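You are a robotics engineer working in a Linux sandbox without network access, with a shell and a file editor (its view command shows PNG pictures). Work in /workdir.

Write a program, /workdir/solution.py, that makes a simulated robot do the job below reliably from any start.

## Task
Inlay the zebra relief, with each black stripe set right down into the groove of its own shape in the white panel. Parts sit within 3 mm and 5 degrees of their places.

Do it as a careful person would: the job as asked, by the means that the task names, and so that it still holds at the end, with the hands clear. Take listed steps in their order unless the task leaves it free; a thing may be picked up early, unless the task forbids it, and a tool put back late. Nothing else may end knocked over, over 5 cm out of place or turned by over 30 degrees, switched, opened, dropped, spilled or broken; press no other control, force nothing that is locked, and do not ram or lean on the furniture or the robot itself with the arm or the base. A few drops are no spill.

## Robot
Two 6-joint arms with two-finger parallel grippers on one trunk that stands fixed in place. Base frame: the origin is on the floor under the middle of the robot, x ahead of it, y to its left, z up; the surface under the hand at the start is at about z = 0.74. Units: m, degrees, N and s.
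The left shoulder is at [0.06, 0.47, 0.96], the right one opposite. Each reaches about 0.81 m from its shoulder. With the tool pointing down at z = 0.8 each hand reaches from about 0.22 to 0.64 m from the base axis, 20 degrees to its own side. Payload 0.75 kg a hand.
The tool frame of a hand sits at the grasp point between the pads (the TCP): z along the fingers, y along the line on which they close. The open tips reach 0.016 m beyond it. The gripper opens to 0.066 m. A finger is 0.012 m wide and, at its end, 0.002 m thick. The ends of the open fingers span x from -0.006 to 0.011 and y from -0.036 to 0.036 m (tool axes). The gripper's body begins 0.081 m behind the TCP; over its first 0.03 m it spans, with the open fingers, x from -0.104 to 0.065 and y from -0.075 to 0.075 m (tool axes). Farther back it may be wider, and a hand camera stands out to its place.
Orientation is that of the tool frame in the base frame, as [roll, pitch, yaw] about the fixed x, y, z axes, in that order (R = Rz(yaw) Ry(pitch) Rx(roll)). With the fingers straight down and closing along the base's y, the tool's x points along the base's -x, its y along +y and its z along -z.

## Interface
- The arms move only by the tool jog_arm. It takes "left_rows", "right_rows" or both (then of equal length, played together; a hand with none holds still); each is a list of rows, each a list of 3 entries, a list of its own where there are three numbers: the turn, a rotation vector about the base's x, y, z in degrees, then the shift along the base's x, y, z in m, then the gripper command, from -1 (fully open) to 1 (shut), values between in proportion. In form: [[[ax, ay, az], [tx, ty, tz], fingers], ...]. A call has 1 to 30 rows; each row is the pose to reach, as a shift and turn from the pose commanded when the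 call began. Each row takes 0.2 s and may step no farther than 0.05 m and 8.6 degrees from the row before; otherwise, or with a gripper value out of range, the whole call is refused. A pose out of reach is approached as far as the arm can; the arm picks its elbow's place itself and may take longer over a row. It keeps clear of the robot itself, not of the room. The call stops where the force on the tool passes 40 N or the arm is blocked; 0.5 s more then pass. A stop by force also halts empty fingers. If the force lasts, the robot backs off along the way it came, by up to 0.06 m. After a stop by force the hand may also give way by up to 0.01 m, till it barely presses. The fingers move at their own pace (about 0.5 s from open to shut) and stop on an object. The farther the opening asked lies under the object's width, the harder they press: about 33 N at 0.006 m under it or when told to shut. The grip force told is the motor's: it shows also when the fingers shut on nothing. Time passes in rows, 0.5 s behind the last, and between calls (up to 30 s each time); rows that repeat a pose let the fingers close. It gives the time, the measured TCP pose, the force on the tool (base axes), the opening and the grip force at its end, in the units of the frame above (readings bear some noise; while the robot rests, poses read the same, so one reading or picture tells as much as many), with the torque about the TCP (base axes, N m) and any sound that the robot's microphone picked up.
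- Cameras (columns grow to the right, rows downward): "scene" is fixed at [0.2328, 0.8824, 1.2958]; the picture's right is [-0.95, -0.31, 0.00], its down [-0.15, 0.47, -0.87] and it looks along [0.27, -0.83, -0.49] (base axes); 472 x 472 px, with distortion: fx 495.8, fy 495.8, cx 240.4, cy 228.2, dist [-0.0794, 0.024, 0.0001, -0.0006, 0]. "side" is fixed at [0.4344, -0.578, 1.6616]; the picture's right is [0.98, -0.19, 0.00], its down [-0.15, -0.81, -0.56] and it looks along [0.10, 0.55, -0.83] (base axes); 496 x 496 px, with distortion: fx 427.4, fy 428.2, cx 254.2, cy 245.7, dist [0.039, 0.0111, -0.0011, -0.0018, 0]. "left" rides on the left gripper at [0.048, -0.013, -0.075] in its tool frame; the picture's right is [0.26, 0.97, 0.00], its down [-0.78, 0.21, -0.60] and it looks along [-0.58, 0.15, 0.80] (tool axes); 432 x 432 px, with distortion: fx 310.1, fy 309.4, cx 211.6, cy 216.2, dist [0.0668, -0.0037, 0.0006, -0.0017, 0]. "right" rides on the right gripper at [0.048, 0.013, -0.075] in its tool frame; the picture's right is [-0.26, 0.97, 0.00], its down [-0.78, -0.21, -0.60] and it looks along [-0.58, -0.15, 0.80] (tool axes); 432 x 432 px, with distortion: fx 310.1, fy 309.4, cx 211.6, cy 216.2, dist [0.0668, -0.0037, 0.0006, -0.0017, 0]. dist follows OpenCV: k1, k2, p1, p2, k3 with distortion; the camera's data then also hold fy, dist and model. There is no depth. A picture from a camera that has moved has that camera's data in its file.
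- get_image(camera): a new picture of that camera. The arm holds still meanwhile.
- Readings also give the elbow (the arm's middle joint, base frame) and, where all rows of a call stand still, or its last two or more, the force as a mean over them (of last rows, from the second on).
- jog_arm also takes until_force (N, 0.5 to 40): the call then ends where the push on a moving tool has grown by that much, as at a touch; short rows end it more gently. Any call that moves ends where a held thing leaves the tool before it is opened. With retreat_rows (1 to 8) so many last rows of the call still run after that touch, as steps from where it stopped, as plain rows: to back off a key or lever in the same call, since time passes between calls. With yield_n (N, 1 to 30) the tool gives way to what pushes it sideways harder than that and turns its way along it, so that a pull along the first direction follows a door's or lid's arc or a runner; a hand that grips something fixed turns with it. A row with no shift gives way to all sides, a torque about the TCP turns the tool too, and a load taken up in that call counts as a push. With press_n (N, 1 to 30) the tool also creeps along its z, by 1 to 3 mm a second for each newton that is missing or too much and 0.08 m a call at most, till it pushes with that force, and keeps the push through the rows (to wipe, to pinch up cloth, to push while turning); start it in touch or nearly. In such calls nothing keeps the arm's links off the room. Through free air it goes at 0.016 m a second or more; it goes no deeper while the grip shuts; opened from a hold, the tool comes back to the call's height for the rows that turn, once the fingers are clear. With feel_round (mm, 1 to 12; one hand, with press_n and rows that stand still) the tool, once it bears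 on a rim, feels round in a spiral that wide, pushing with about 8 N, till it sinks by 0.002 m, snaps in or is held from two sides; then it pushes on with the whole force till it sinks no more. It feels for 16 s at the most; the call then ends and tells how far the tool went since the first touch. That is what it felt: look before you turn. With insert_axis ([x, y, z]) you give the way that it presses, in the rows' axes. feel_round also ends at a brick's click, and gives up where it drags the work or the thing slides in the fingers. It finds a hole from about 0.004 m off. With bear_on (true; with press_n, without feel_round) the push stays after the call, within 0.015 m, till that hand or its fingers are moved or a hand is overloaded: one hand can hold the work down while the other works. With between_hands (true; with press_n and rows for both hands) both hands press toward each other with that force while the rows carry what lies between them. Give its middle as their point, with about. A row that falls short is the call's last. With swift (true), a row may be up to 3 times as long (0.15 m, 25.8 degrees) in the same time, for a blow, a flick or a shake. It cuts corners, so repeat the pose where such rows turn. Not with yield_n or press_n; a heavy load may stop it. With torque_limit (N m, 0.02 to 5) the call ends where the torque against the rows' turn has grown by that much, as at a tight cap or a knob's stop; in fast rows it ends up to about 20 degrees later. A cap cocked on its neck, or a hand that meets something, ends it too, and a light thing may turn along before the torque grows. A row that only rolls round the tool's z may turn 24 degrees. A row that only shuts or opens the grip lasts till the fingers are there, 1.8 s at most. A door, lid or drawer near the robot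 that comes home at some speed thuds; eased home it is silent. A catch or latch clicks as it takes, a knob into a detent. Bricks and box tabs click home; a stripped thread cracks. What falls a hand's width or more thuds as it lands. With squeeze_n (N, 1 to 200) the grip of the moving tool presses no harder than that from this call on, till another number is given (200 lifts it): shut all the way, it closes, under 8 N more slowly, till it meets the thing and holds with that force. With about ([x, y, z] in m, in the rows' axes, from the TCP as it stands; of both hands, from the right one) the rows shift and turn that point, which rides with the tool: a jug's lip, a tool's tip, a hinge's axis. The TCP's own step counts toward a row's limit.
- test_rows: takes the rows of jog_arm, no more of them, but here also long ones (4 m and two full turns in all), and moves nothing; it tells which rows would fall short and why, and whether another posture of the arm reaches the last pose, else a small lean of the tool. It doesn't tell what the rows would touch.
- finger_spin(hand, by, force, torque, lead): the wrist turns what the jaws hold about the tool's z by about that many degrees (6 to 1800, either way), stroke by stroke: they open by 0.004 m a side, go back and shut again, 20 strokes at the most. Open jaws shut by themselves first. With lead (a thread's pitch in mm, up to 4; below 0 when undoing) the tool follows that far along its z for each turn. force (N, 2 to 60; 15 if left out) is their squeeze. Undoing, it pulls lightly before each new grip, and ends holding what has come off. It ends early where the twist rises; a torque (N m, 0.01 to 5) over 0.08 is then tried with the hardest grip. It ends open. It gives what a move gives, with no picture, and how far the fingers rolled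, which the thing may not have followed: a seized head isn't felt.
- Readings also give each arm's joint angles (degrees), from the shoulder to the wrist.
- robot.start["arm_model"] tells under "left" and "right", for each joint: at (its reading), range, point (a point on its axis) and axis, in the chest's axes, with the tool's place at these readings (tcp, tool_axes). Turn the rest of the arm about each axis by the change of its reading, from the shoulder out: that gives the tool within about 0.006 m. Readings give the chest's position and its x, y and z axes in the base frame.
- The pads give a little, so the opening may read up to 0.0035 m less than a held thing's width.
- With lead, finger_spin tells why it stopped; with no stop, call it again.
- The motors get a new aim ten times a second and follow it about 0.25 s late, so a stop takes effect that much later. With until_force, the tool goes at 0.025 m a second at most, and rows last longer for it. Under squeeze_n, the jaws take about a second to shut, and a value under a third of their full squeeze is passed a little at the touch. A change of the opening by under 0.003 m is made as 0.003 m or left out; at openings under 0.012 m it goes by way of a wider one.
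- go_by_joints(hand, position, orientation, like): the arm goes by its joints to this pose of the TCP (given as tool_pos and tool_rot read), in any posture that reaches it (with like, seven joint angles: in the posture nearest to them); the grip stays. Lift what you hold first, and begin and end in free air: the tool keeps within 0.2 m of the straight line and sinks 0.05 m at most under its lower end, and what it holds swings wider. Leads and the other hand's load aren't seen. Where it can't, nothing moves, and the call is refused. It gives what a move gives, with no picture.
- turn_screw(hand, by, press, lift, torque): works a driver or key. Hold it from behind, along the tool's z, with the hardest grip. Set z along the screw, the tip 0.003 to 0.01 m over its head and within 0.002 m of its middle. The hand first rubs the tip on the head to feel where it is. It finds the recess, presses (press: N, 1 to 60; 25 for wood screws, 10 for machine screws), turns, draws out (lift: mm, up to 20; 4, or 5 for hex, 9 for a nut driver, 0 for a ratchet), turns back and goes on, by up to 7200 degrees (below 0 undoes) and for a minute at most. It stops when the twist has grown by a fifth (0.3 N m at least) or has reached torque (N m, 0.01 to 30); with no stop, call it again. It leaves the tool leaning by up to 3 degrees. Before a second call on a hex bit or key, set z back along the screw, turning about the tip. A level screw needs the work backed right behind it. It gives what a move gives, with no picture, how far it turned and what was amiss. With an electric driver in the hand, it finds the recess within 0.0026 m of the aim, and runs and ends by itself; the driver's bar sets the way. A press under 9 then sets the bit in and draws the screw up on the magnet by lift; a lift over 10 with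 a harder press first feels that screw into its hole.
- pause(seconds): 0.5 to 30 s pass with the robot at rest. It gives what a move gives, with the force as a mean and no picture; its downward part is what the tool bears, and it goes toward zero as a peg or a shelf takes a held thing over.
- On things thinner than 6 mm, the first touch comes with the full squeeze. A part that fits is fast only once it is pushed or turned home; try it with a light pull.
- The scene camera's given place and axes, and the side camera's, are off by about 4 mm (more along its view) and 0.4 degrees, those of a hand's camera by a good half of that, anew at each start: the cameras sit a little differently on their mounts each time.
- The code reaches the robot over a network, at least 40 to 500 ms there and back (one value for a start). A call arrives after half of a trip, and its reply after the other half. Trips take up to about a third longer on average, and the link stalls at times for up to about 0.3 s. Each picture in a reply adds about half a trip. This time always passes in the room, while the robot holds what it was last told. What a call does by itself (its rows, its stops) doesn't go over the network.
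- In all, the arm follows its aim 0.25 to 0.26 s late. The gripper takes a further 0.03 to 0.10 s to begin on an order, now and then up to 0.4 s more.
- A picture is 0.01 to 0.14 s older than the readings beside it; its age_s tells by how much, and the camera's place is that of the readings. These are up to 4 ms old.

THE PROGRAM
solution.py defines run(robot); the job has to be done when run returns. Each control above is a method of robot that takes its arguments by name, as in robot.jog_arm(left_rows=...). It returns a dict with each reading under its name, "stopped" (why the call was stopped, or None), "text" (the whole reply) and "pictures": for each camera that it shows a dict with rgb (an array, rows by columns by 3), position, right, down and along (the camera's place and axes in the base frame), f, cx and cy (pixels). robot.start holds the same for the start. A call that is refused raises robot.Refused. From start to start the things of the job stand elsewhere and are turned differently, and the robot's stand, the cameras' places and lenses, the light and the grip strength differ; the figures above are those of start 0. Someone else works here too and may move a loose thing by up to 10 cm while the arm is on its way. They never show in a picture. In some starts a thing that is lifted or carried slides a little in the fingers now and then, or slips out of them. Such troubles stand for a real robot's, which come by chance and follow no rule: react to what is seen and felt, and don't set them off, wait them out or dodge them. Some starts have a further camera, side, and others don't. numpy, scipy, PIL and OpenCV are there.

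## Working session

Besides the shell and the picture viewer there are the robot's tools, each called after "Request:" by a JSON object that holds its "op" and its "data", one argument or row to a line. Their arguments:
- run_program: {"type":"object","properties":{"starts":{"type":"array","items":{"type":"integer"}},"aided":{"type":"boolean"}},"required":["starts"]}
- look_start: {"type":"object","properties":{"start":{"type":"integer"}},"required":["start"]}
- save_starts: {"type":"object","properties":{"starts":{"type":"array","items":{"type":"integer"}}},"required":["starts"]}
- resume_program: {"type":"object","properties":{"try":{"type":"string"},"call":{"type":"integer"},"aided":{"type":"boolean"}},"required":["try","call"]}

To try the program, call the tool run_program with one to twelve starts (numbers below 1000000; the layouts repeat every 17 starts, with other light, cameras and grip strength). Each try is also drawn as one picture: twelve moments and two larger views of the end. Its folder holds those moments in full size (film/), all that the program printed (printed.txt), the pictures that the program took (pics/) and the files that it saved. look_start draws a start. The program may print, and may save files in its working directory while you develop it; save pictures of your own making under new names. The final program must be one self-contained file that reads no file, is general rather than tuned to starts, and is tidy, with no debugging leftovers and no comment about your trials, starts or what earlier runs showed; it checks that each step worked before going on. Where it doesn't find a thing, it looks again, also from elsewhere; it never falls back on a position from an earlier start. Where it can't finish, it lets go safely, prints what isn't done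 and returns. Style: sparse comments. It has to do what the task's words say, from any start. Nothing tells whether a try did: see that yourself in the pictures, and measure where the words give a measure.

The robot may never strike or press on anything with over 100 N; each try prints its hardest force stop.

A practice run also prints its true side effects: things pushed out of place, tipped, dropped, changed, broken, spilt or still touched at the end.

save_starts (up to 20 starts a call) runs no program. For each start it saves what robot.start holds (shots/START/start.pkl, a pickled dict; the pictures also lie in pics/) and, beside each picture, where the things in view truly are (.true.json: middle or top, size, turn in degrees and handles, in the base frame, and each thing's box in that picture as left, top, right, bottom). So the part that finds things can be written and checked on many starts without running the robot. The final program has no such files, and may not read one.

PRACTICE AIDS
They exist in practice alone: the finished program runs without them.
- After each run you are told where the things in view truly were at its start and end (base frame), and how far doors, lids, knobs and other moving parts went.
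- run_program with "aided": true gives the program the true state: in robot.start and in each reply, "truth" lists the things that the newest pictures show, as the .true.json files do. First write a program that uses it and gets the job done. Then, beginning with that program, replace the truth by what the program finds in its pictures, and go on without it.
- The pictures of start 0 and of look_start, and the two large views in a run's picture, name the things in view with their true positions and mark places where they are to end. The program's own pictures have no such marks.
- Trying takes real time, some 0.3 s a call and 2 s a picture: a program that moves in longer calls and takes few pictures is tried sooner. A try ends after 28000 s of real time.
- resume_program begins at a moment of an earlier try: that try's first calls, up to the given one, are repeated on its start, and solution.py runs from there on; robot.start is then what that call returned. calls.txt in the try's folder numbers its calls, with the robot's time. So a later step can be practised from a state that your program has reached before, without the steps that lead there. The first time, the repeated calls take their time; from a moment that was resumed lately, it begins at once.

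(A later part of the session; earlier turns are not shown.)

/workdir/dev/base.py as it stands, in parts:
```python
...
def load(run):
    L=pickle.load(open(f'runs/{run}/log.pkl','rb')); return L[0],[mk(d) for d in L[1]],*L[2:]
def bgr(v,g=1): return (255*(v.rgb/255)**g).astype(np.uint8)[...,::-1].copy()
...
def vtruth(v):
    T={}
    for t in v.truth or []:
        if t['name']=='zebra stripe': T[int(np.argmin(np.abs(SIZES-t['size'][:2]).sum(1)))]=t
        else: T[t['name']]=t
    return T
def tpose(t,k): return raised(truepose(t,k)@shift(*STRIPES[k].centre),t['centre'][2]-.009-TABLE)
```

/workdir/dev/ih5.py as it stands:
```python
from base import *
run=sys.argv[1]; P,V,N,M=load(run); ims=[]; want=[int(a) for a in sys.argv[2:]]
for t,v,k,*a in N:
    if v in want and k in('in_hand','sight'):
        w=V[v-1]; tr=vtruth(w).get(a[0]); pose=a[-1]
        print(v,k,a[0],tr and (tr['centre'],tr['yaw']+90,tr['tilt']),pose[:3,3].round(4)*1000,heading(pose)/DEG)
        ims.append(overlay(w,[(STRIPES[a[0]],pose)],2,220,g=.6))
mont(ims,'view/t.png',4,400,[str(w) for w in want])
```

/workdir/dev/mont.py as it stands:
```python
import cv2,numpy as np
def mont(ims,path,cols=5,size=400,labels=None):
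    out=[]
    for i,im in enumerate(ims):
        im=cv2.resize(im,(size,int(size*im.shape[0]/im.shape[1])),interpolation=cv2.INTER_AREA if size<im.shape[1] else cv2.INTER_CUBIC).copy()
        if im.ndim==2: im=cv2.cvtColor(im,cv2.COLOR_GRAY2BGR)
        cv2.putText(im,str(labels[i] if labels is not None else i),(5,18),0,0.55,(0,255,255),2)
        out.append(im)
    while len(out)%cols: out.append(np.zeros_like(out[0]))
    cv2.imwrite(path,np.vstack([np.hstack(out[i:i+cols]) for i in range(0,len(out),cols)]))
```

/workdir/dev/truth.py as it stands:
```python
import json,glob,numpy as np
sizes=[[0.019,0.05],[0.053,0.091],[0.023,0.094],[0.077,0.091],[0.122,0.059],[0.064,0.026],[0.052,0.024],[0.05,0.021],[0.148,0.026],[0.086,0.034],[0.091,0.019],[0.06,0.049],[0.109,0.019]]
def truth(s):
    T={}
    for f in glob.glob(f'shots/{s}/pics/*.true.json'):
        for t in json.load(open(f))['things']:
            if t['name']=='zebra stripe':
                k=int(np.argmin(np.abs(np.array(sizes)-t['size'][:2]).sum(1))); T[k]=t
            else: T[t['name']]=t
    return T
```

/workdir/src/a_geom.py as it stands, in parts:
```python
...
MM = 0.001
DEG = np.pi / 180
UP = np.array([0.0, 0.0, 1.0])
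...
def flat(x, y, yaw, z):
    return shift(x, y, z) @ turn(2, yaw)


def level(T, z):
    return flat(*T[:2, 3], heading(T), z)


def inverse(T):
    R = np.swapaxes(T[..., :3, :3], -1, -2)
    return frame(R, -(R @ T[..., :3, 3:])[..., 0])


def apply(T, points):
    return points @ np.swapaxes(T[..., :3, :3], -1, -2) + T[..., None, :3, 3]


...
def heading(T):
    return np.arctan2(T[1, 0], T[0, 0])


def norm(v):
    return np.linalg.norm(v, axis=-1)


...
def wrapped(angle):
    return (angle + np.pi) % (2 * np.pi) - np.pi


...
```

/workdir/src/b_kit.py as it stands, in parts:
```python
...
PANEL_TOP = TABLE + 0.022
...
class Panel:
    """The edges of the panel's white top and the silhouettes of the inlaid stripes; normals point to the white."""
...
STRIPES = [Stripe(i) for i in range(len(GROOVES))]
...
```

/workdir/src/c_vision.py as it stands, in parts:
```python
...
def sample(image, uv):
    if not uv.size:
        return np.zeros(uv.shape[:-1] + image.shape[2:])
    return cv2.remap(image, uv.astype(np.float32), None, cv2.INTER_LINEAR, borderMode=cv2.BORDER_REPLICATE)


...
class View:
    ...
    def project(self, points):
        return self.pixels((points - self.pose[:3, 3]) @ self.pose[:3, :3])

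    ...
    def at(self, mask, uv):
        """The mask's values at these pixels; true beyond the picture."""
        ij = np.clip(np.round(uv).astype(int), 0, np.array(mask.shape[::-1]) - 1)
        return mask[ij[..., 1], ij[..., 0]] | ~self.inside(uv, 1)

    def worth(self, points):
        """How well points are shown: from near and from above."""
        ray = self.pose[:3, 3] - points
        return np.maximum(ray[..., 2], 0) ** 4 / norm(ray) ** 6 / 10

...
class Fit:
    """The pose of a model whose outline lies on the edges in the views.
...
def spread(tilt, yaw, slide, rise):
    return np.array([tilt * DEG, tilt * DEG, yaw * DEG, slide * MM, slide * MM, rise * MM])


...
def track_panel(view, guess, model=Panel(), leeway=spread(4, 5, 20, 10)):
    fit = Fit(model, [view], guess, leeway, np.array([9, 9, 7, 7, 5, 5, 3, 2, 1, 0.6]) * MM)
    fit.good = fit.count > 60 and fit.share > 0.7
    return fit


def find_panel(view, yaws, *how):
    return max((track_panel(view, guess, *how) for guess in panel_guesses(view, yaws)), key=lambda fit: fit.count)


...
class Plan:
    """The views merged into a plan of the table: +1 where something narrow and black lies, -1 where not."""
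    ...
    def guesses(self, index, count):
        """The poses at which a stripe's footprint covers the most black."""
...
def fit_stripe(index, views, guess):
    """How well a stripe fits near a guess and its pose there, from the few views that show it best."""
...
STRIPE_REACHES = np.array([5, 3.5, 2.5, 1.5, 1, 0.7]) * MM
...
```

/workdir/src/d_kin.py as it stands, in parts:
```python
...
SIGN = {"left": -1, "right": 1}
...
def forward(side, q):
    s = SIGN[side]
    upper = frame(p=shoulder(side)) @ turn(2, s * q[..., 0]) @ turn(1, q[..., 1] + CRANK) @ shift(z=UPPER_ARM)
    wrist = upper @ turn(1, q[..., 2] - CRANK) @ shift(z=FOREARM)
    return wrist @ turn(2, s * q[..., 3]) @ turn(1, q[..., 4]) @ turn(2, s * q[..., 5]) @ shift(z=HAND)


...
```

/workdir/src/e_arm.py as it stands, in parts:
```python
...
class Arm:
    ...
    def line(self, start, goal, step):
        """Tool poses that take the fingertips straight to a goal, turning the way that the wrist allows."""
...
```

View /workdir/runs/016_start112/film.png

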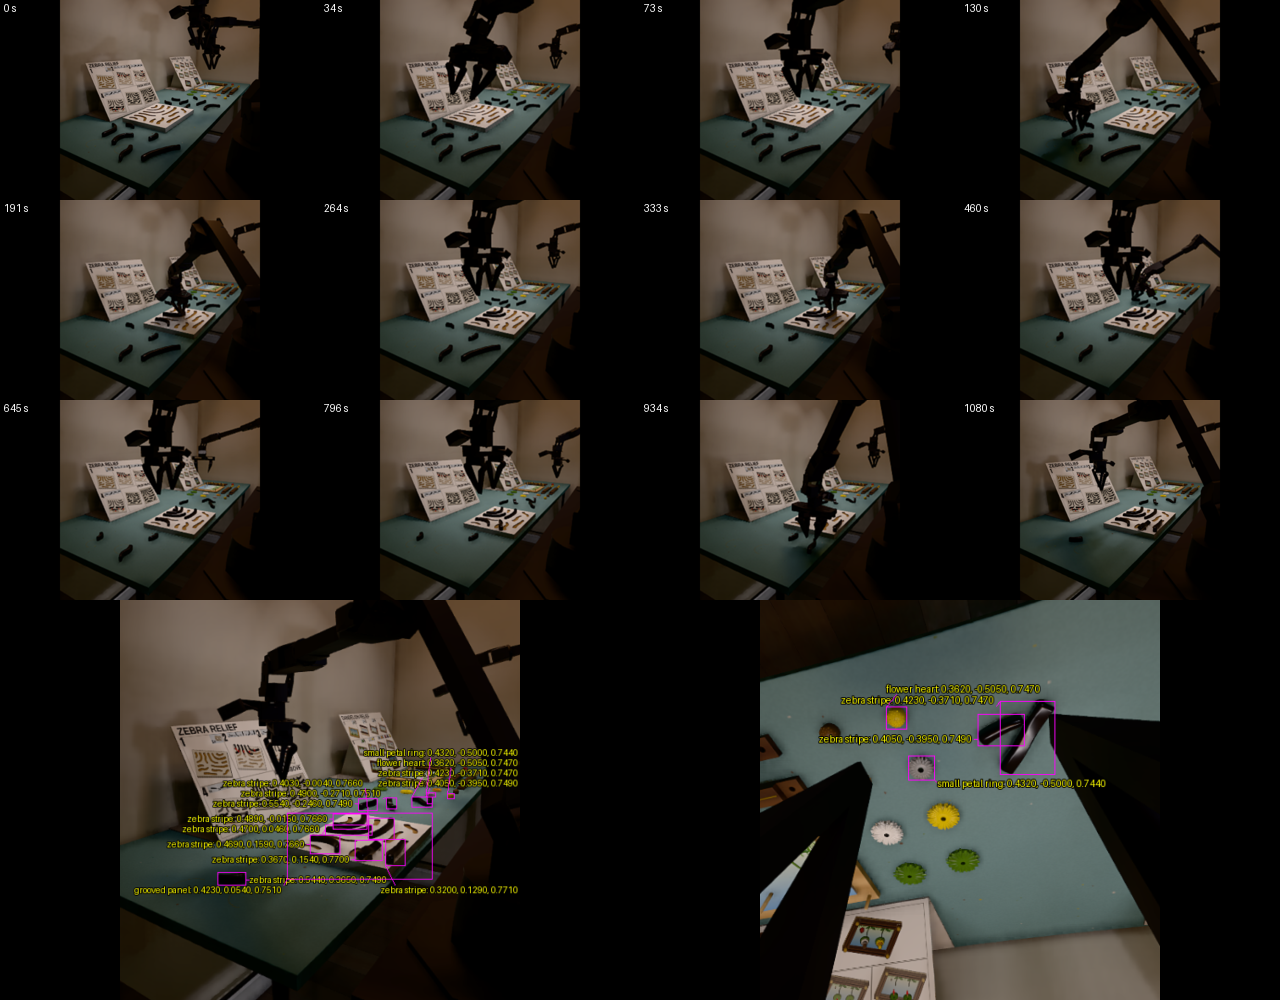

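```bash
cd /workdir; python dev/notes.py 016_start110 0 420 hover,grasp | cut -c1-900; echo ...; python dev/notes.py 016_start110 470 600 hover,grasp | cut -c1-600; echo ...;  python dev/notes.py 016_start110 815 875 hover | cut -c1-600; echo; python dev/notes.py 016_start112 480 520 hover | cut -c1-600
```

```text
38s v12 cal left n12 miss 0.50 seat 7.9 -14.5 -0.4
77s v24 cal right n10 miss 0.61 seat -3.2 -20.1 -1.5
77s v24 found 0:0.73 1:0.78 3:0.75 4:0.7 5:0.71 6:0.71 7:0.64 8:0.63 9:0.75 10:0.73 11:0.65 12:0.69
102s v25 find_panel n1167 1.00 (0.498,0.035,0.762,-0) | shove0 [2.2 -1.6 2.6] F[2.2 -4.8 3.8] | shove1 [8.5 -0.1 3.2] F[13.8 -15.4 -5.2]
124s v26 find_panel n1162 1.00 (0.419,0.036,0.762,1)
124s v26 job 1 left cost 0.2 lean/tilt 0.0 0.0  | v27 sight 1 q0.78 [0.5 -0.1 -0.6 0.0] | shut 12.4/12.7 [0.1 -1.7 -0.9] | v28 track 1 n157 1.00 [-0.0 -0.1 0.0 0.6 -0.2 -0.0] | feel [3.6 -3.9 1.0] | in_hand 1 n77 0.96 q0.81 x0 [0.5 -1.1 0.4 0.1 0.7 0.3] | v29 track 1 n156 0.99 [0.1 0.1 -0.1 0.1 0.2 -0.3] | tap [0.9 0.5 1.9] r[-0.0 -0.5 -0.3] F9 | tap [1.0 -0.3 1.9] r[0.1 -0.3 -0.4] F9 | tap [0.3 0.3 0.3] r[-0.0 -0.3 -0.2] F9 | v31 track 1 n1135 1.00 [-0.0 -0.0 0.0 -0.3 0.0 -0.1] | v31 seat 1 n127 0.99 q0.92 z 0.1 -0.3 xy 0.9
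173s v31 job 3 left cost 2.2 lean/tilt -12.0 0.0  | v32 sight 3 q0.69 [-0.1 0.7 -0.3 0.0] | shut 14.0/13.8 [0.1 -0.0 -0.1] | v33 track 3 n326 1.00 [-0.1 0.1 -0.1 -0.1 -0.4 -0.4] | feel [0.3 -0.9 -0.1] | in_hand 3 n78 0.97 q0.84 x0 [-1.2 -0.1 -0.3 -0.7 -0.6 -0.2] | v34 track 3 n239 1.00 [-0.2 0.1 0.1 -0.0 0.2 -0.2] | tap [0.4 -0.6 1.2] r[-0.4 0.1 -0.2] F13 | v36 track 3 n1035 1.00 [0.0 0.1 -0.0 -0.1 0.2 0.1] | v36 seat 3 n138 0.83 q0.75 z -0.1 -0.4 xy 0.4
209s v36 job 4 right cost 3.5 lean/tilt 24.0 0.0  | v37 sight 4 q0.73 [-0.8 -0.4 0.8 -0.4] | shut 13.3/13.4 [1.5 -1.2 0.2] | v38 track 4 n246 0.99 [0.0 0.1 0.0 -0.0 -0.1 0.2] | feel [0.1 0.1 0.4] | in_hand 4 n43 0.93 q0.79 x0 [-0.0 -0.2 0.0 0.7 0.1 0.0] | v39 track 4 n261 0.99 [0.0 0.1 0.0 -0.2 -0.3 0.1] | tap [-0.1 0.5 0.4] r[-0.1 -0.2 0.0] F13 | v41 track 4 n728 0.96 [0.0 0.2 -0.1 0.1 0.3 -0.1] | v41 seat 4 n155 0.98 q0.87 z 0.4 -0.0 xy 1.2
251s v41 job 8 left cost 3.2 lean/tilt -12.0 0.0  | v42 sight 8 q0.82 [0.0 -0.0 0.5 -0.0] | shut 12.1/12.3 [-0.1 0.0 0.1] | v43 track 8 n240 1.00 [0.1 0.1 -0.0 0.1 -0.2 -0.4] | feel [1.3 -2.7 -0.0] | in_hand 8 n60 1.00 q0.91 x0 [0.5 1.6 -0.2 -0.6 -0.3 -0.1] | v44 track 8 n216 0.99 [0.1 -0.0 -0.0 -0.2 -0.0 -0.2] | tap [0.7 -1.5 4.6] r[0.2 0.4 -0.1] F9 | tap [0.3 -1.3 4.0] r[0.3 0.3 0.0] F9 | tap [2.6 -2.1 4.9] r[0.6 0.6 -0.0] F17 | v45 track 8 n233 1.00 [-0.0 0.1 0.0 0.2 0.1 -0.1] | feel [3.3 -2.6 -0.4] | in_hand 8 n58 0.95 q0.84 x0 [-0.7 -0.9 0.0 0.3 2.3 0.1] | v46 track 8 n199 0.99 [0.1 -0.1 -0.0 -0.3 -0.1 -0.1] | tap [0.2 0.1 2.8] r[-0.0 -0.2 0.0] F10 | tap [2.8 -2.6 5.1] r[0.7 0.8 0.1] F11 | tap [0.9 -1.7 5.1] r[0.4 0.4 0.2] F11 | v47 track 8 n248 1.00 [0.0 0.1 -0.0 -0.0 0.0 -0.3] | feel [1.3 -2.3 0.3] | in_hand 8 n61 1.00 q0.91 x0 [0.5 0.6 0.2 -0.3 -2.9 -0.0] | v48 track 8 n211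 1.00 
376s v54 found 11:0.6(0.630,-0.192,0.740,-35) | v55 sight 9 q0.75 [0.1 -0.5 0.2 -0.0] | shut 13.0/12.8 [1.5 -1.2 0.0] | drop 9 1
406s v58 found 9:0.69(0.568,0.436,0.740,117) | v59 sight 9 q0.65 [0.3 0.4 0.4 -0.2] | shut 12.8/12.8 [-0.1 0.5 0.7]
...
 | v67 sight 0 q0.74 [1.0 -0.3 0.6 -0.0] | shut 11.0/11.5 [3.6 -0.4 0.6] | drop 0 4
499s v70 found 0:0.65(0.445,0.214,0.740,84) | v71 sight 11 q0.82 [1.2 0.1 -1.4 -0.4] | shut 10.3/9.8 [0.2 0.2 1.7] | drop 11 5
531s v74 found  | v75 sight 7 q0.49 [0.1 -0.1 -0.4 0.1]
538s v75 trouble 7 stripe 7 isn't where it was
547s v78 found  | v79 sight 12 q0.79 [0.4 -0.2 -0.3 -0.3] | shut 11.5/11.9 [2.0 1.6 0.0] | drop 12 7
577s v82 found 12:0.59(0.502,-0.282,0.740,-116) | v83 sight 6 q0.58 [0.9 0.6 -0.5 0.0] | shut 14.2/13.0 [-0.2 -0.4 -1.3] | STOP None ['right hand out of reach, approached as far as the arm can: row 2 (row 2: joint 2 at its end (1 is at the shoulder); short by 0.021 m and 1.0 degrees)']
595s v83 trouble 6 the right arm was stopped: out of reach
...
 | v115 sight 12 q0.65 [-0.1 -0.4 -0.5 0.0] | grasp [-1.0 -0.6 -2.7] gap 27 | grasp [0.5 0.2 -0.9] gap 27 | shut 11.5/11.9 [0.9 0.4 -0.1] | STOP stopped in row 17 (right hand): the held thing left the tool; the commanded pose is now the measured one []
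834s v115 trouble 12 the right arm was stopped: stopped in row 17 (right hand): the held thing left the tool; the commanded pose is now the measured one
844s v118 found 12:0.62(0.465,-0.242,0.740,-63) | v119 sight 12 q0.65 [0.3 -0.2 0.0 -0.1] | grasp [0.0 0.6 -0.4] gap 50 | shut 11.5/11.9 [0.3 0.8 -0.7] | drop 12 17
871s v122 found 


481s v62 found 5:0.83(0.493,-0.021,0.759,13) | v63 sight 6 q0.80 [-0.3 0.1 0.1 -0.1] | grasp [1.4 0.5 0.2] gap 50 | shut 13.5/13.0 [1.2 0.5 -0.2] | STOP stopped in row 5 (right hand): the held thing left the tool; the commanded pose is now the measured one []
496s v63 trouble 6 the right arm was stopped: stopped in row 5 (right hand): the held thing left the tool; the commanded pose is now the measured one
509s v66 found 6:0.81(0.539,-0.389,0.740,16) | v67 sight 10 q0.74 [0.0 0.2 0.0 -0.1] | grasp [1.1 1.0 -0.3] gap 41 | shut 12.0/12.3 [1.0 1.0 -0.5]
```

```bash
cd /workdir; cat dev/show.py dev/crop.py; python dev/show.py 016_start110 1 2 3 7 8 9 10 12 13 14 19 23
```

```text
from base import *
run=sys.argv[1]; P,V,N,M=load(run); idx=[int(a) for a in sys.argv[2:]]
mont([bgr(V[i-1],.75) for i in idx],'view/t.png',min(4,len(idx)),400,[f'v{i}' for i in idx])
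from base import *
run=sys.argv[1]; P,V,N,M=load(run); x0,y0,w=map(int,sys.argv[2].split(',')); idx=[int(a) for a in sys.argv[3:]]
mont([bgr(V[i-1],.6)[y0:y0+w,x0:x0+w] for i in idx],'view/t.png',min(4,len(idx)),400,[f'v{i}' for i in idx])
```

View /workdir/view/t.png

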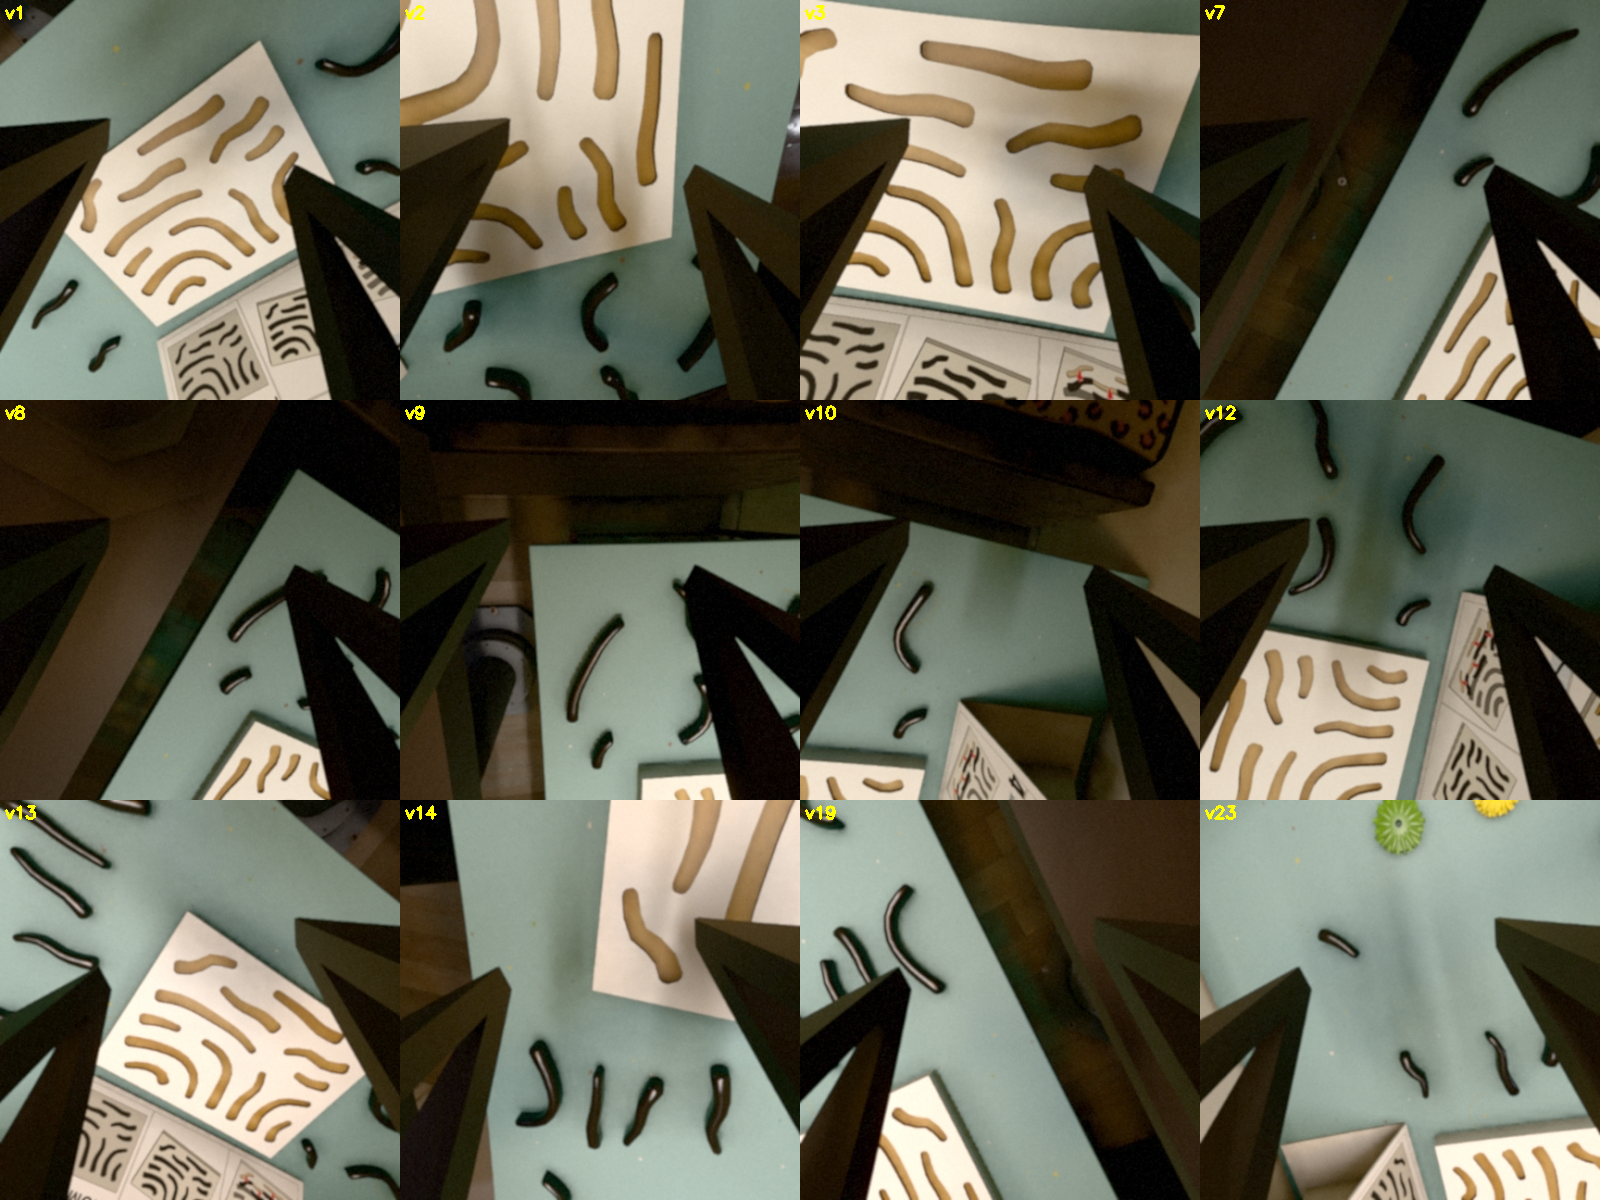

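```bash
cd /workdir; cat > dev/q1.py <<'E'
from base import *
P,V,N,M=load('016_start110')
for m in M:
    side,touch,before,aim,batch,q,t=m
    if 584<t<600: print(side,t,'before',before/DEG,'aim',aim/DEG,'\n',batch[[0,len(batch)//2,-1]]/DEG,len(batch),'\n ->',q/DEG, forward(side,q)[:3,3]*1000)
f=[n for n in N if n[2]=='found'][0][3]
for k,(q,T) in f.items(): print(k,q,T[:3,3].round(3)*1000,heading(T)/DEG)
E
python dev/q1.py; python dev/ih5.py 016_start110 27 32 51 63 75 79 83 115
```

```text
right 584.7 before [ 37.6   51.35  62.71  -8.1   69.43 -70.45] aim [ 37.74  51.05  62.84  -8.21  69.18 -70.64] 
 [[ 37.73  51.47  63.12  -8.39  68.55 -70.37]
 [ 37.72  52.34  63.62  -8.63  67.32 -70.06]
 [ 37.72  52.34  63.62  -8.63  67.32 -70.06]] 4 
 -> [ 37.62  52.39  63.44  -8.25  67.54 -70.43] [ 498.6 -165.4  767.2]
right 585.8 before [ 37.62  52.39  63.44  -8.25  67.54 -70.43] aim [ 37.72  52.09  63.57  -8.42  67.29 -70.24] 
 [[ 37.61  52.34  63.62  -8.63  67.4  -70.06]
 [ 37.61  52.34  63.62  -8.63  67.4  -70.06]
 [ 37.61  52.34  63.62  -8.63  67.4  -70.06]] 2 
 -> [ 37.62  52.73  63.47  -8.58  67.55 -69.85] [ 498.2 -167.   764. ]
right 586.8 before [ 37.62  52.73  63.47  -8.58  67.55 -69.85] aim [ 37.61  52.43  63.6   -8.63  67.4  -70.04] 
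 [[ 37.61  52.43  63.6   -8.63  67.4  -70.04]
 [ 37.61  52.43  63.6   -8.63  67.4  -70.04]
 [ 37.61  52.43  63.6   -8.63  67.4  -70.04]] 1 
 -> [ 37.61  52.74  63.56  -8.59  67.45 -69.85] [ 498.1 -167.2  763.5]
right 588.5 before [ 37.61  52.74  63.56  -8.59  67.45 -69.85] aim [ 37.61  52.43  63.6   -8.63  67.4  -70.04] 
 [[ 37.62  49.11  63.34  -8.48  68.51 -70.13]
 [ 37.63  47.64  62.65  -8.3   70.17 -70.33]
 [ 37.64  46.93  62.48  -8.26  71.04 -70.43]] 5 
 -> [ 37.64  49.99  63.03  -8.51  70.99 -70.1 ] [ 497.8 -167.7  792.3]
right 594.3 before [ 37.64  49.99  63.03  -8.51  70.99 -70.1 ] aim [ 37.64  47.13  62.36  -8.34  71.04 -70.29] 
 [[ 37.65  45.79  61.9   -8.27  73.02 -70.5 ]
 [ 43.72  61.17  33.77  -0.63  91.91  10.47]
 [ 49.98  72.68  10.82   3.92  96.78  94.23]] 26 
 -> [49.91 72.3  13.84  4.04 95.58 94.18] [433.9  -4.  815.1]
right 595.3 before [49.91 72.3  13.84  4.04 95.58 94.18] aim [49.98 71.97 13.17  3.92 95.83 94.23] 
 [[47.65 73.05 10.82  3.82 97.15 91.95]
 [43.5  70.06 10.82  3.69 97.38 87.72]
 [41.48 69.99 10.82  3.64 97.48 85.65]] 5 
 -> [47.17 70.77 16.61  3.74 94.34 91.34] [456.1 -23.6 816.7]
right 597.4 before [47.17 70.77 16.61  3.74 94.34 91.34] aim [47.17 69.02 16.34  3.74 94.34 91.34] 
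 [[ 50.31  56.98  34.35   0.6   87.42  87.94]
 [ 59.62  51.58  36.61  -8.25  89.63  80.45]
 [ 65.93  45.74  42.87 -13.93  87.35  75.74]] 7 
 -> [ 65.61  47.83  45.54 -13.6   86.39  76.01] [335.3  23.6 905.2]
1 0.78 [462. 276. 740.] 100.87134740835666
9 0.75 [441. 403. 740.] -168.65222902057212
3 0.75 [560. 367. 740.] 54.26437029987196
0 0.73 [581. 238. 740.] -130.29471512972407
10 0.73 [ 441. -242.  740.] -6.9270567710100845
6 0.71 [ 502. -193.  740.] 176.21788568001276
5 0.71 [ 359. -431.  740.] -157.90875592880465
4 0.7 [ 335. -255.  740.] -175.04382556228654
12 0.69 [ 394. -264.  740.] -174.62024421372354
11 0.65 [ 617. -222.  740.] -24.32751239459391
7 0.64 [ 668. -411.  740.] -143.08948293708573
8 0.63 [316. 337. 740.] -27.070142225623016
27 sight 1 ([0.446, 0.295, 0.749], 101.0, 0) [462.8 275.8 740. ] 101.34331199360784
32 sight 3 ([0.565, 0.386, 0.749], 55.0, 0) [561.1 367.2 740. ] 54.130271781429414
51 sight 11 ([0.613, -0.2, 0.749], -22.0, 0) [ 615.6 -223.7  739.6] -22.59215361940924
63 sight 7 ([0.326, 0.241, 0.749], 144.0, 0) [ 666.9 -410.8  740. ] -142.18196689346172
75 sight 7 ([0.326, 0.241, 0.749], 144.0, 0) [ 583.4 -345.2  740. ] -125.37082854491034
79 sight 12 ([0.389, -0.24, 0.749], 186.0, 0) [ 394.5 -263.5  739.7] -174.22643834621735
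83 sight 6 ([0.58, -0.323, 0.749], 48.0, 0) [ 501.5 -192.5  740. ] 177.15993249429707
115 sight 12 ([0.499, -0.159, 0.749], 211.0, 0) [ 507.  -181.7  739.9] -149.55219785948935
```

View /workdir/view/t.png

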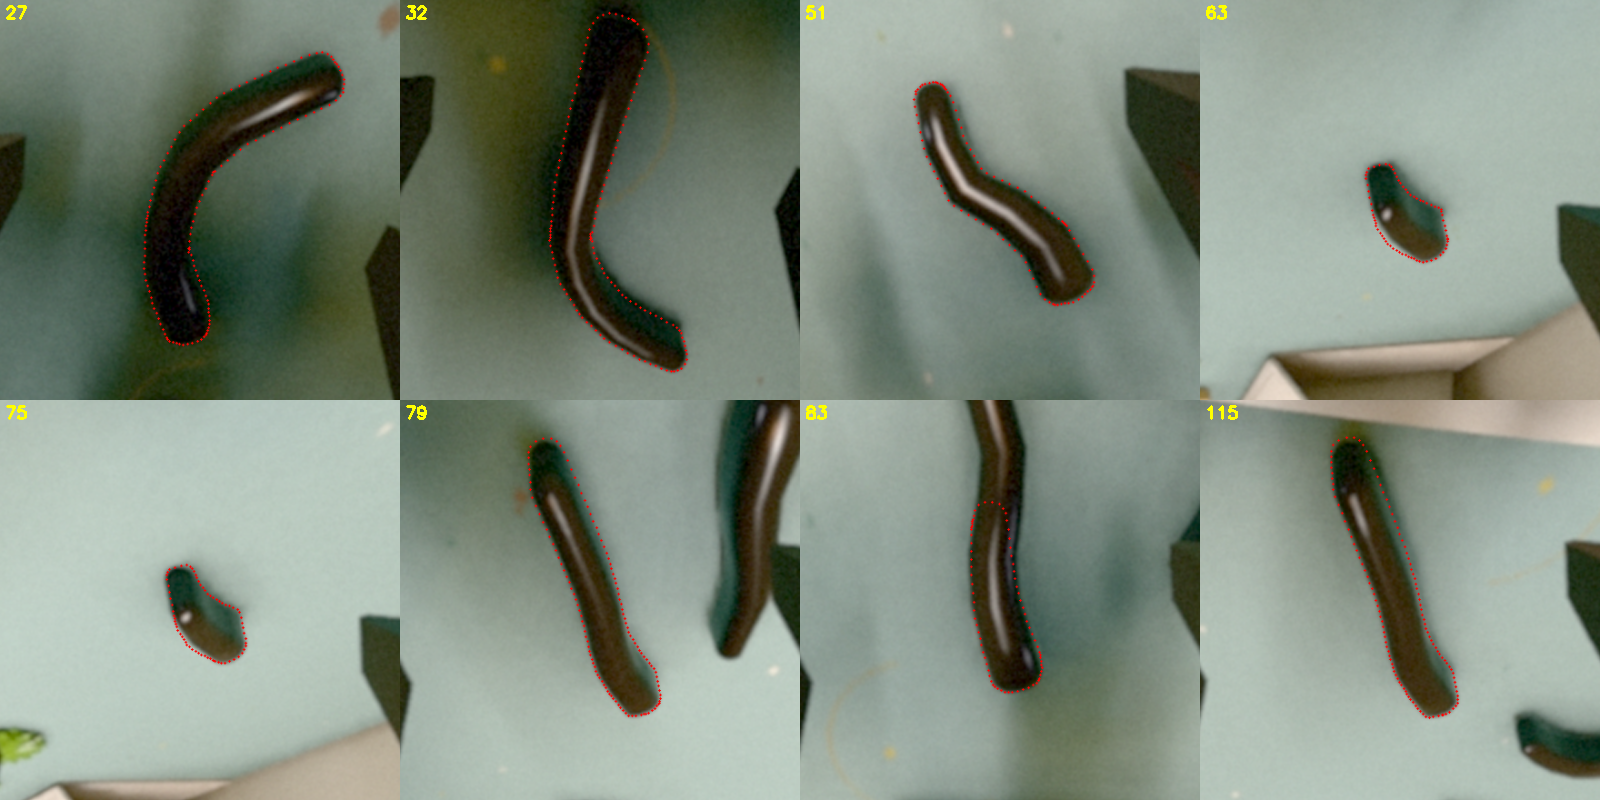

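```bash
cd /workdir; cat > dev/eb1.py <<'E'
from base import *
def width(view,uv,normal):
    steps=np.arange(-6,6.1,.25); line=sample(view.rgb,uv[:,None]+steps[:,None]*normal[:,None]).mean(-1)
    g=np.gradient(line,.25,axis=1); pk=g[:,20:29].max(1); tot=line[:,-5]-line[:,4]
    ok=tot>25
    return np.median(tot[ok]/pk[ok])/2.5 if ok.sum()>10 else np.nan
def resid(model,view,pose):
    rec={}
    old=view.edges
    def e(uv,normal,*a):
        o,f=old(uv,normal,*a); rec.update(uv=uv,normal=normal,o=o,f=f); return o,f
    view.edges=e; fit=Fit(model,[view],pose,spread(.3,3,3,.5),np.array([1.5,1,.7,.7])*MM); del view.edges
    f=rec['f']; o=rec['o'][f]
    if len(o)<20: return np.nan,np.nan,np.nan,np.nan
    return np.median(o),1.48*np.median(np.abs(o-np.median(o))),width(view,(rec['uv']+rec['o'][:,None]*rec['normal'])[f],rec['normal'][f]),fit.quality
for run in sys.argv[1:]:
    P,V,N,M=load(run); F=[n for n in N if n[2]=='found'][0][3]
    fp=[n for n in N if n[2]=='find_panel']
    for side in SIGN:
        far=[resid(STRIPES[k],v,T) for v in V[:24] if v.side==side for k,(q,T) in F.items() if v.worth(T[:3,3])>.4 and not v.at(v.hand,v.project(T[None,:3,3])).any()]
        near=[resid(STRIPES[a[0]],V[v-1],a[-1]) for t,v,k,*a in N if k=='sight' and V[v-1].side==side and a[-1][2,3]<.745]
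        pan=[resid(Panel(),v,track_panel(v,flat(*vtruth(v)['grooved panel']['centre'][:2],0,PANEL_TOP)).pose) for v in V[:24] if v.side==side and 'grooved panel' in vtruth(v)][:4]
        m=lambda x: np.nanmedian(x,0) if len(x) else None
        print(run,side[0],'far',m(far),'near',m(near),'panel',m(pan))
E
python dev/eb1.py 015_start101 015_start103 015_start104 015_start106 015_start107 015_start108 016_start110 016_start112 2>&1 | grep -v Warn
```

```text
015_start101 l far [-0.13  0.24  1.01  0.84] near [-0.04  0.37  1.04  0.76] panel [-0.14  0.12  0.8   0.95]
015_start101 r far [-0.14  0.15  0.92  0.9 ] near [0.   0.32 0.97 0.8 ] panel [-0.09  0.11  0.7   0.97]
015_start103 l far [-0.02  0.18  0.86  0.9 ] near [0.08 0.27 0.87 0.79] panel [-0.07  0.13  0.61  0.97]
015_start103 r far [-0.06  0.16  0.75  0.92] near [-0.05  0.3   0.81  0.83] panel [0.01 0.1  0.52 0.98]
015_start104 l far [-0.14  0.3   1.15  0.75] near [-0.13  0.28  1.13  0.79] panel [-0.12  0.15  0.86  0.88]
015_start104 r far [-0.17  0.14  0.87  0.91] near [-0.06  0.32  1.01  0.8 ] panel [-0.1   0.13  0.67  0.93]
015_start106 l far [-0.12  0.2   0.97  0.85] near [0.01 0.28 1.04 0.8 ] panel [-0.1   0.13  0.7   0.96]
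015_start106 r far [-0.09  0.19  0.97  0.89] near [-0.12  0.29  0.9   0.8 ] panel [-0.06  0.11  0.68  0.97]
015_start107 l far [-0.06  0.17  1.01  0.82] near [-0.03  0.25  1.01  0.79] panel [-0.12  0.12  0.77  0.96]
015_start107 r far [-0.25  0.32  1.16  0.75] near [-0.15  0.25  1.21  0.79] panel [-0.19  0.13  0.95  0.91]
015_start108 l far [-0.02  0.17  0.82  0.88] near [0.04 0.27 0.86 0.83] panel [-0.02  0.12  0.58  0.97]
015_start108 r far [0.03 0.13 0.65 0.93] near [0.01 0.3  0.71 0.83] panel [0.03 0.1  0.45 0.97]
016_start110 l far [-0.14  0.29  1.13  0.71] near [-0.03  0.29  1.2   0.74] panel [-0.02  1.07  0.99  0.16]
016_start110 r far [-0.21  0.36  1.28  0.68] near [-0.14  0.26  1.34  0.74] panel [-0.22  0.18  1.02  0.82]
016_start112 l far [0.1  0.22 0.67 0.86] near [0.05 0.34 0.68 0.74] panel [0.05 0.1  0.47 0.97]
016_start112 r far [-0.18  0.18  1.08  0.86] near [-0.11  0.33  1.07  0.77] panel [-0.1   0.32  0.83  0.69]
```

```bash
cd /workdir; cat dev/id1.py; cat > dev/id2.py <<'E'
from base import *
def first(run):
    P,V,N,M=load(run); n=[n for n in N if n[2]=='found'][0]; V=V[:n[1]]
    fits=[track_panel(v,flat(*vtruth(v)['grooved panel']['centre'][:2],0,PANEL_TOP)) for v in V[:1]]
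    f=find_panel(V[0],np.arange(-6,7,3)*DEG); P=level(f.pose,PANEL_TOP)
    T={}
    for v in V: T.update(vtruth(v))
    D=P@inverse(flat(*T['grooved panel']['centre'][:2],0,PANEL_TOP))
    return P,V,{k:D@tpose(T[k],k) for k in range(13)}
if __name__=='__main__':
    P,V,X=first(sys.argv[1]); plan=Plan(V,P,(0.1,-0.6),(0.85,0.65))
    cv2.imwrite('view/t.png',cv2.resize(((plan.black[::-1,::-1]+1)*127).astype(np.uint8),None,fx=3,fy=3,interpolation=cv2.INTER_NEAREST))
    for k in range(13):
        o=[]
        for g in plan.guesses(k,6):
            q,p=fit_stripe(k,V,g); j=min(X,key=lambda j:norm(X[j][:2,3]-p[:2,3]))
            ok=j==k and abs(wrapped(heading(p)-heading(X[k])))<.2
            o.append(f'{q:.2f}@{j}'+'*'*int(ok))
        print(k,f'true {fit_stripe(k,V,X[k])[0]:.2f} |',' '.join(o))
E
python dev/id2.py 016_start110
```

```text
from base import *
for s in map(int,sys.argv[1:]):
    P,V,A=survey(s); X=trueplaces(s,P); t=time.time()
    pl=Plan(V,P,(.1,-.6),(.85,.65)); F=identify(V,pl,set(range(13))); o=''
    for k in range(13):
        if k not in F: o+=f' {k}:MISSING'; continue
        e=norm(apply(F[k],STRIPES[k].line)-apply(X[k],STRIPES[k].line)).max()/MM
        q,fits=QUALITY[k]
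        riv=max([f[0] for f in fits if norm(f[1][:3,3]-F[k][:3,3])<.03 and not (f[2]==k and abs(wrapped(heading(f[1])-heading(F[k])))<.5)]+[0])
        if e>2 or q-riv<.15: o+=f' {k}:e{e:.1f},q{q:.2f}/{riv:.2f}'
    print(s,round(time.time()-t),o,flush=True)
    pickle.dump((P,F),open(f'/tmp/id{s}.pkl','wb'))
0 true 0.72 | 0.46@6 0.73@0* 0.62@7 0.58@9 0.42@11 0.48@9
1 true 0.78 | 0.78@1* 0.60@4 0.47@3 0.44@4 0.38@9 0.39@2
2 true 0.70 | 0.70@2* 0.55@9 0.47@9 0.40@2 0.38@3 0.51@12
3 true 0.75 | 0.75@3* 0.30@1 0.36@8 0.31@9 0.35@4 0.24@2
4 true 0.70 | 0.70@4* 0.43@1 0.36@8 0.29@3 0.22@3 0.26@8
5 true 0.70 | 0.71@5* 0.36@0 0.26@9 0.35@7 0.36@3 0.35@9
6 true 0.62 | 0.63@6* 0.43@0 0.54@3 0.39@3 0.48@6 0.71@2
7 true 0.60 | 0.64@6 0.59@0 0.58@7* 0.50@3 0.57@9 0.32@3
8 true 0.67 | 0.63@8* 0.32@12 0.34@8* 0.32@12 0.26@3 0.27@2
9 true 0.75 | 0.75@9* 0.50@9 0.55@2 0.35@3 0.43@2 0.45@12
10 true 0.73 | 0.73@10* 0.46@10 0.29@9 0.37@12 0.28@9 0.39@3
11 true 0.64 | 0.65@11* 0.36@11 0.34@2 0.44@9 0.48@1 0.36@12
12 true 0.69 | 0.69@12* 0.37@12 0.38@9 0.53@8 0.41@2 0.35@2
```

View /workdir/view/t.png

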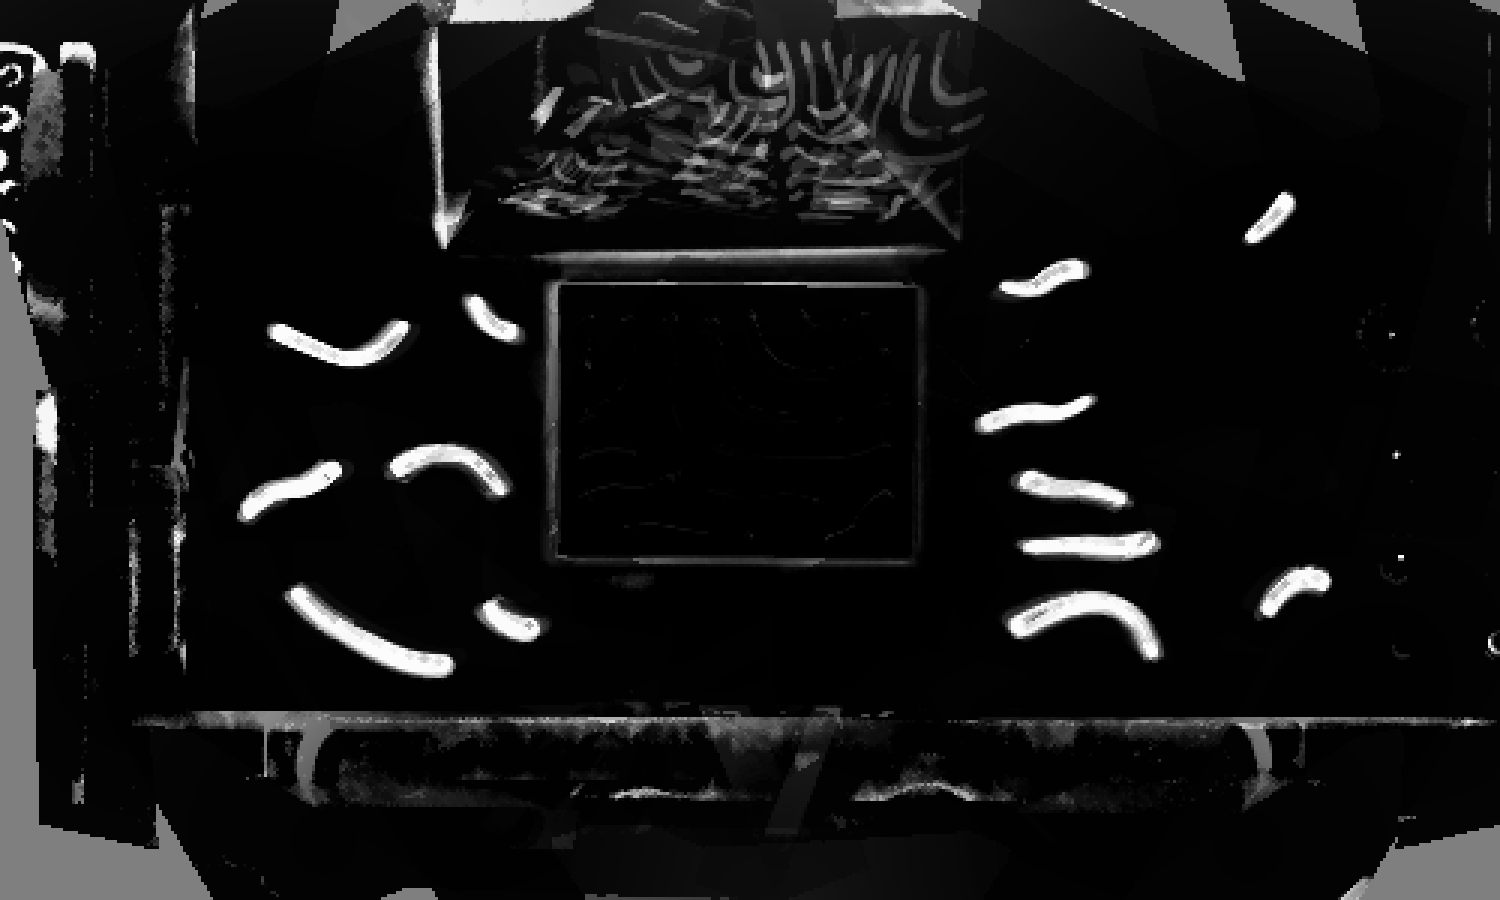

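```bash
cd /workdir; cat > dev/eb2.py <<'E'
from base import *
from id2 import first
def show(model,view,pose,size=70,Z=6,lee=spread(.3,8,6,.5)):
    rec={}; old=view.edges
    def e(uv,normal,*a):
        o,f=old(uv,normal,*a); rec.update(uv=uv,normal=normal,o=o,f=f); return o,f
    view.edges=e; fit=Fit(model,[view],pose,lee,STRIPE_REACHES); del view.edges
    im=cv2.resize(bgr(view,.7),None,fx=Z,fy=Z,interpolation=cv2.INTER_CUBIC)
    P=lambda q:tuple(np.round((q+.5)*Z-.5).astype(int))
    for uv,n,o,f in zip(*[rec[k] for k in('uv','normal','o','f')]):
        cv2.circle(im,P(uv),1,(0,255,0) if f else (0,0,255),-1)
        if f: cv2.line(im,P(uv),P(uv+o*n),(0,255,255),1)
    c=np.clip(rec['uv'].mean(0)-size/2,0,432-size).astype(int)
    return im[c[1]*Z:(c[1]+size)*Z,c[0]*Z:(c[0]+size)*Z],f"q{fit.quality:.2f} f{rec['f'].mean():.2f} n{len(rec['f'])}"
if __name__=='__main__':
    P,V,X=first(sys.argv[1]); ims=[]; L=[]
    for k in map(int,sys.argv[2:]):
        pts=apply(X[k],STRIPES[k].line+9*MM*UP)
        w=np.array([(~v.at(v.hand,v.project(pts))).mean()**4*v.worth(X[k][:3,3]) for v in V])
        for i in np.argsort(w)[::-1][:3]:
            im,l=show(STRIPES[k],V[i],X[k],size=int(60+norm(STRIPES[k].line).max()*1000*(k not in(0,6,7)))); ims.append(im); L.append(f's{k} v{i+1} w{w[i]:.1f} '+l)
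    mont(ims,'view/t.png',3,420,L)
E
python dev/eb2.py 016_start110 6 7 2
```

```text
(no output)
```

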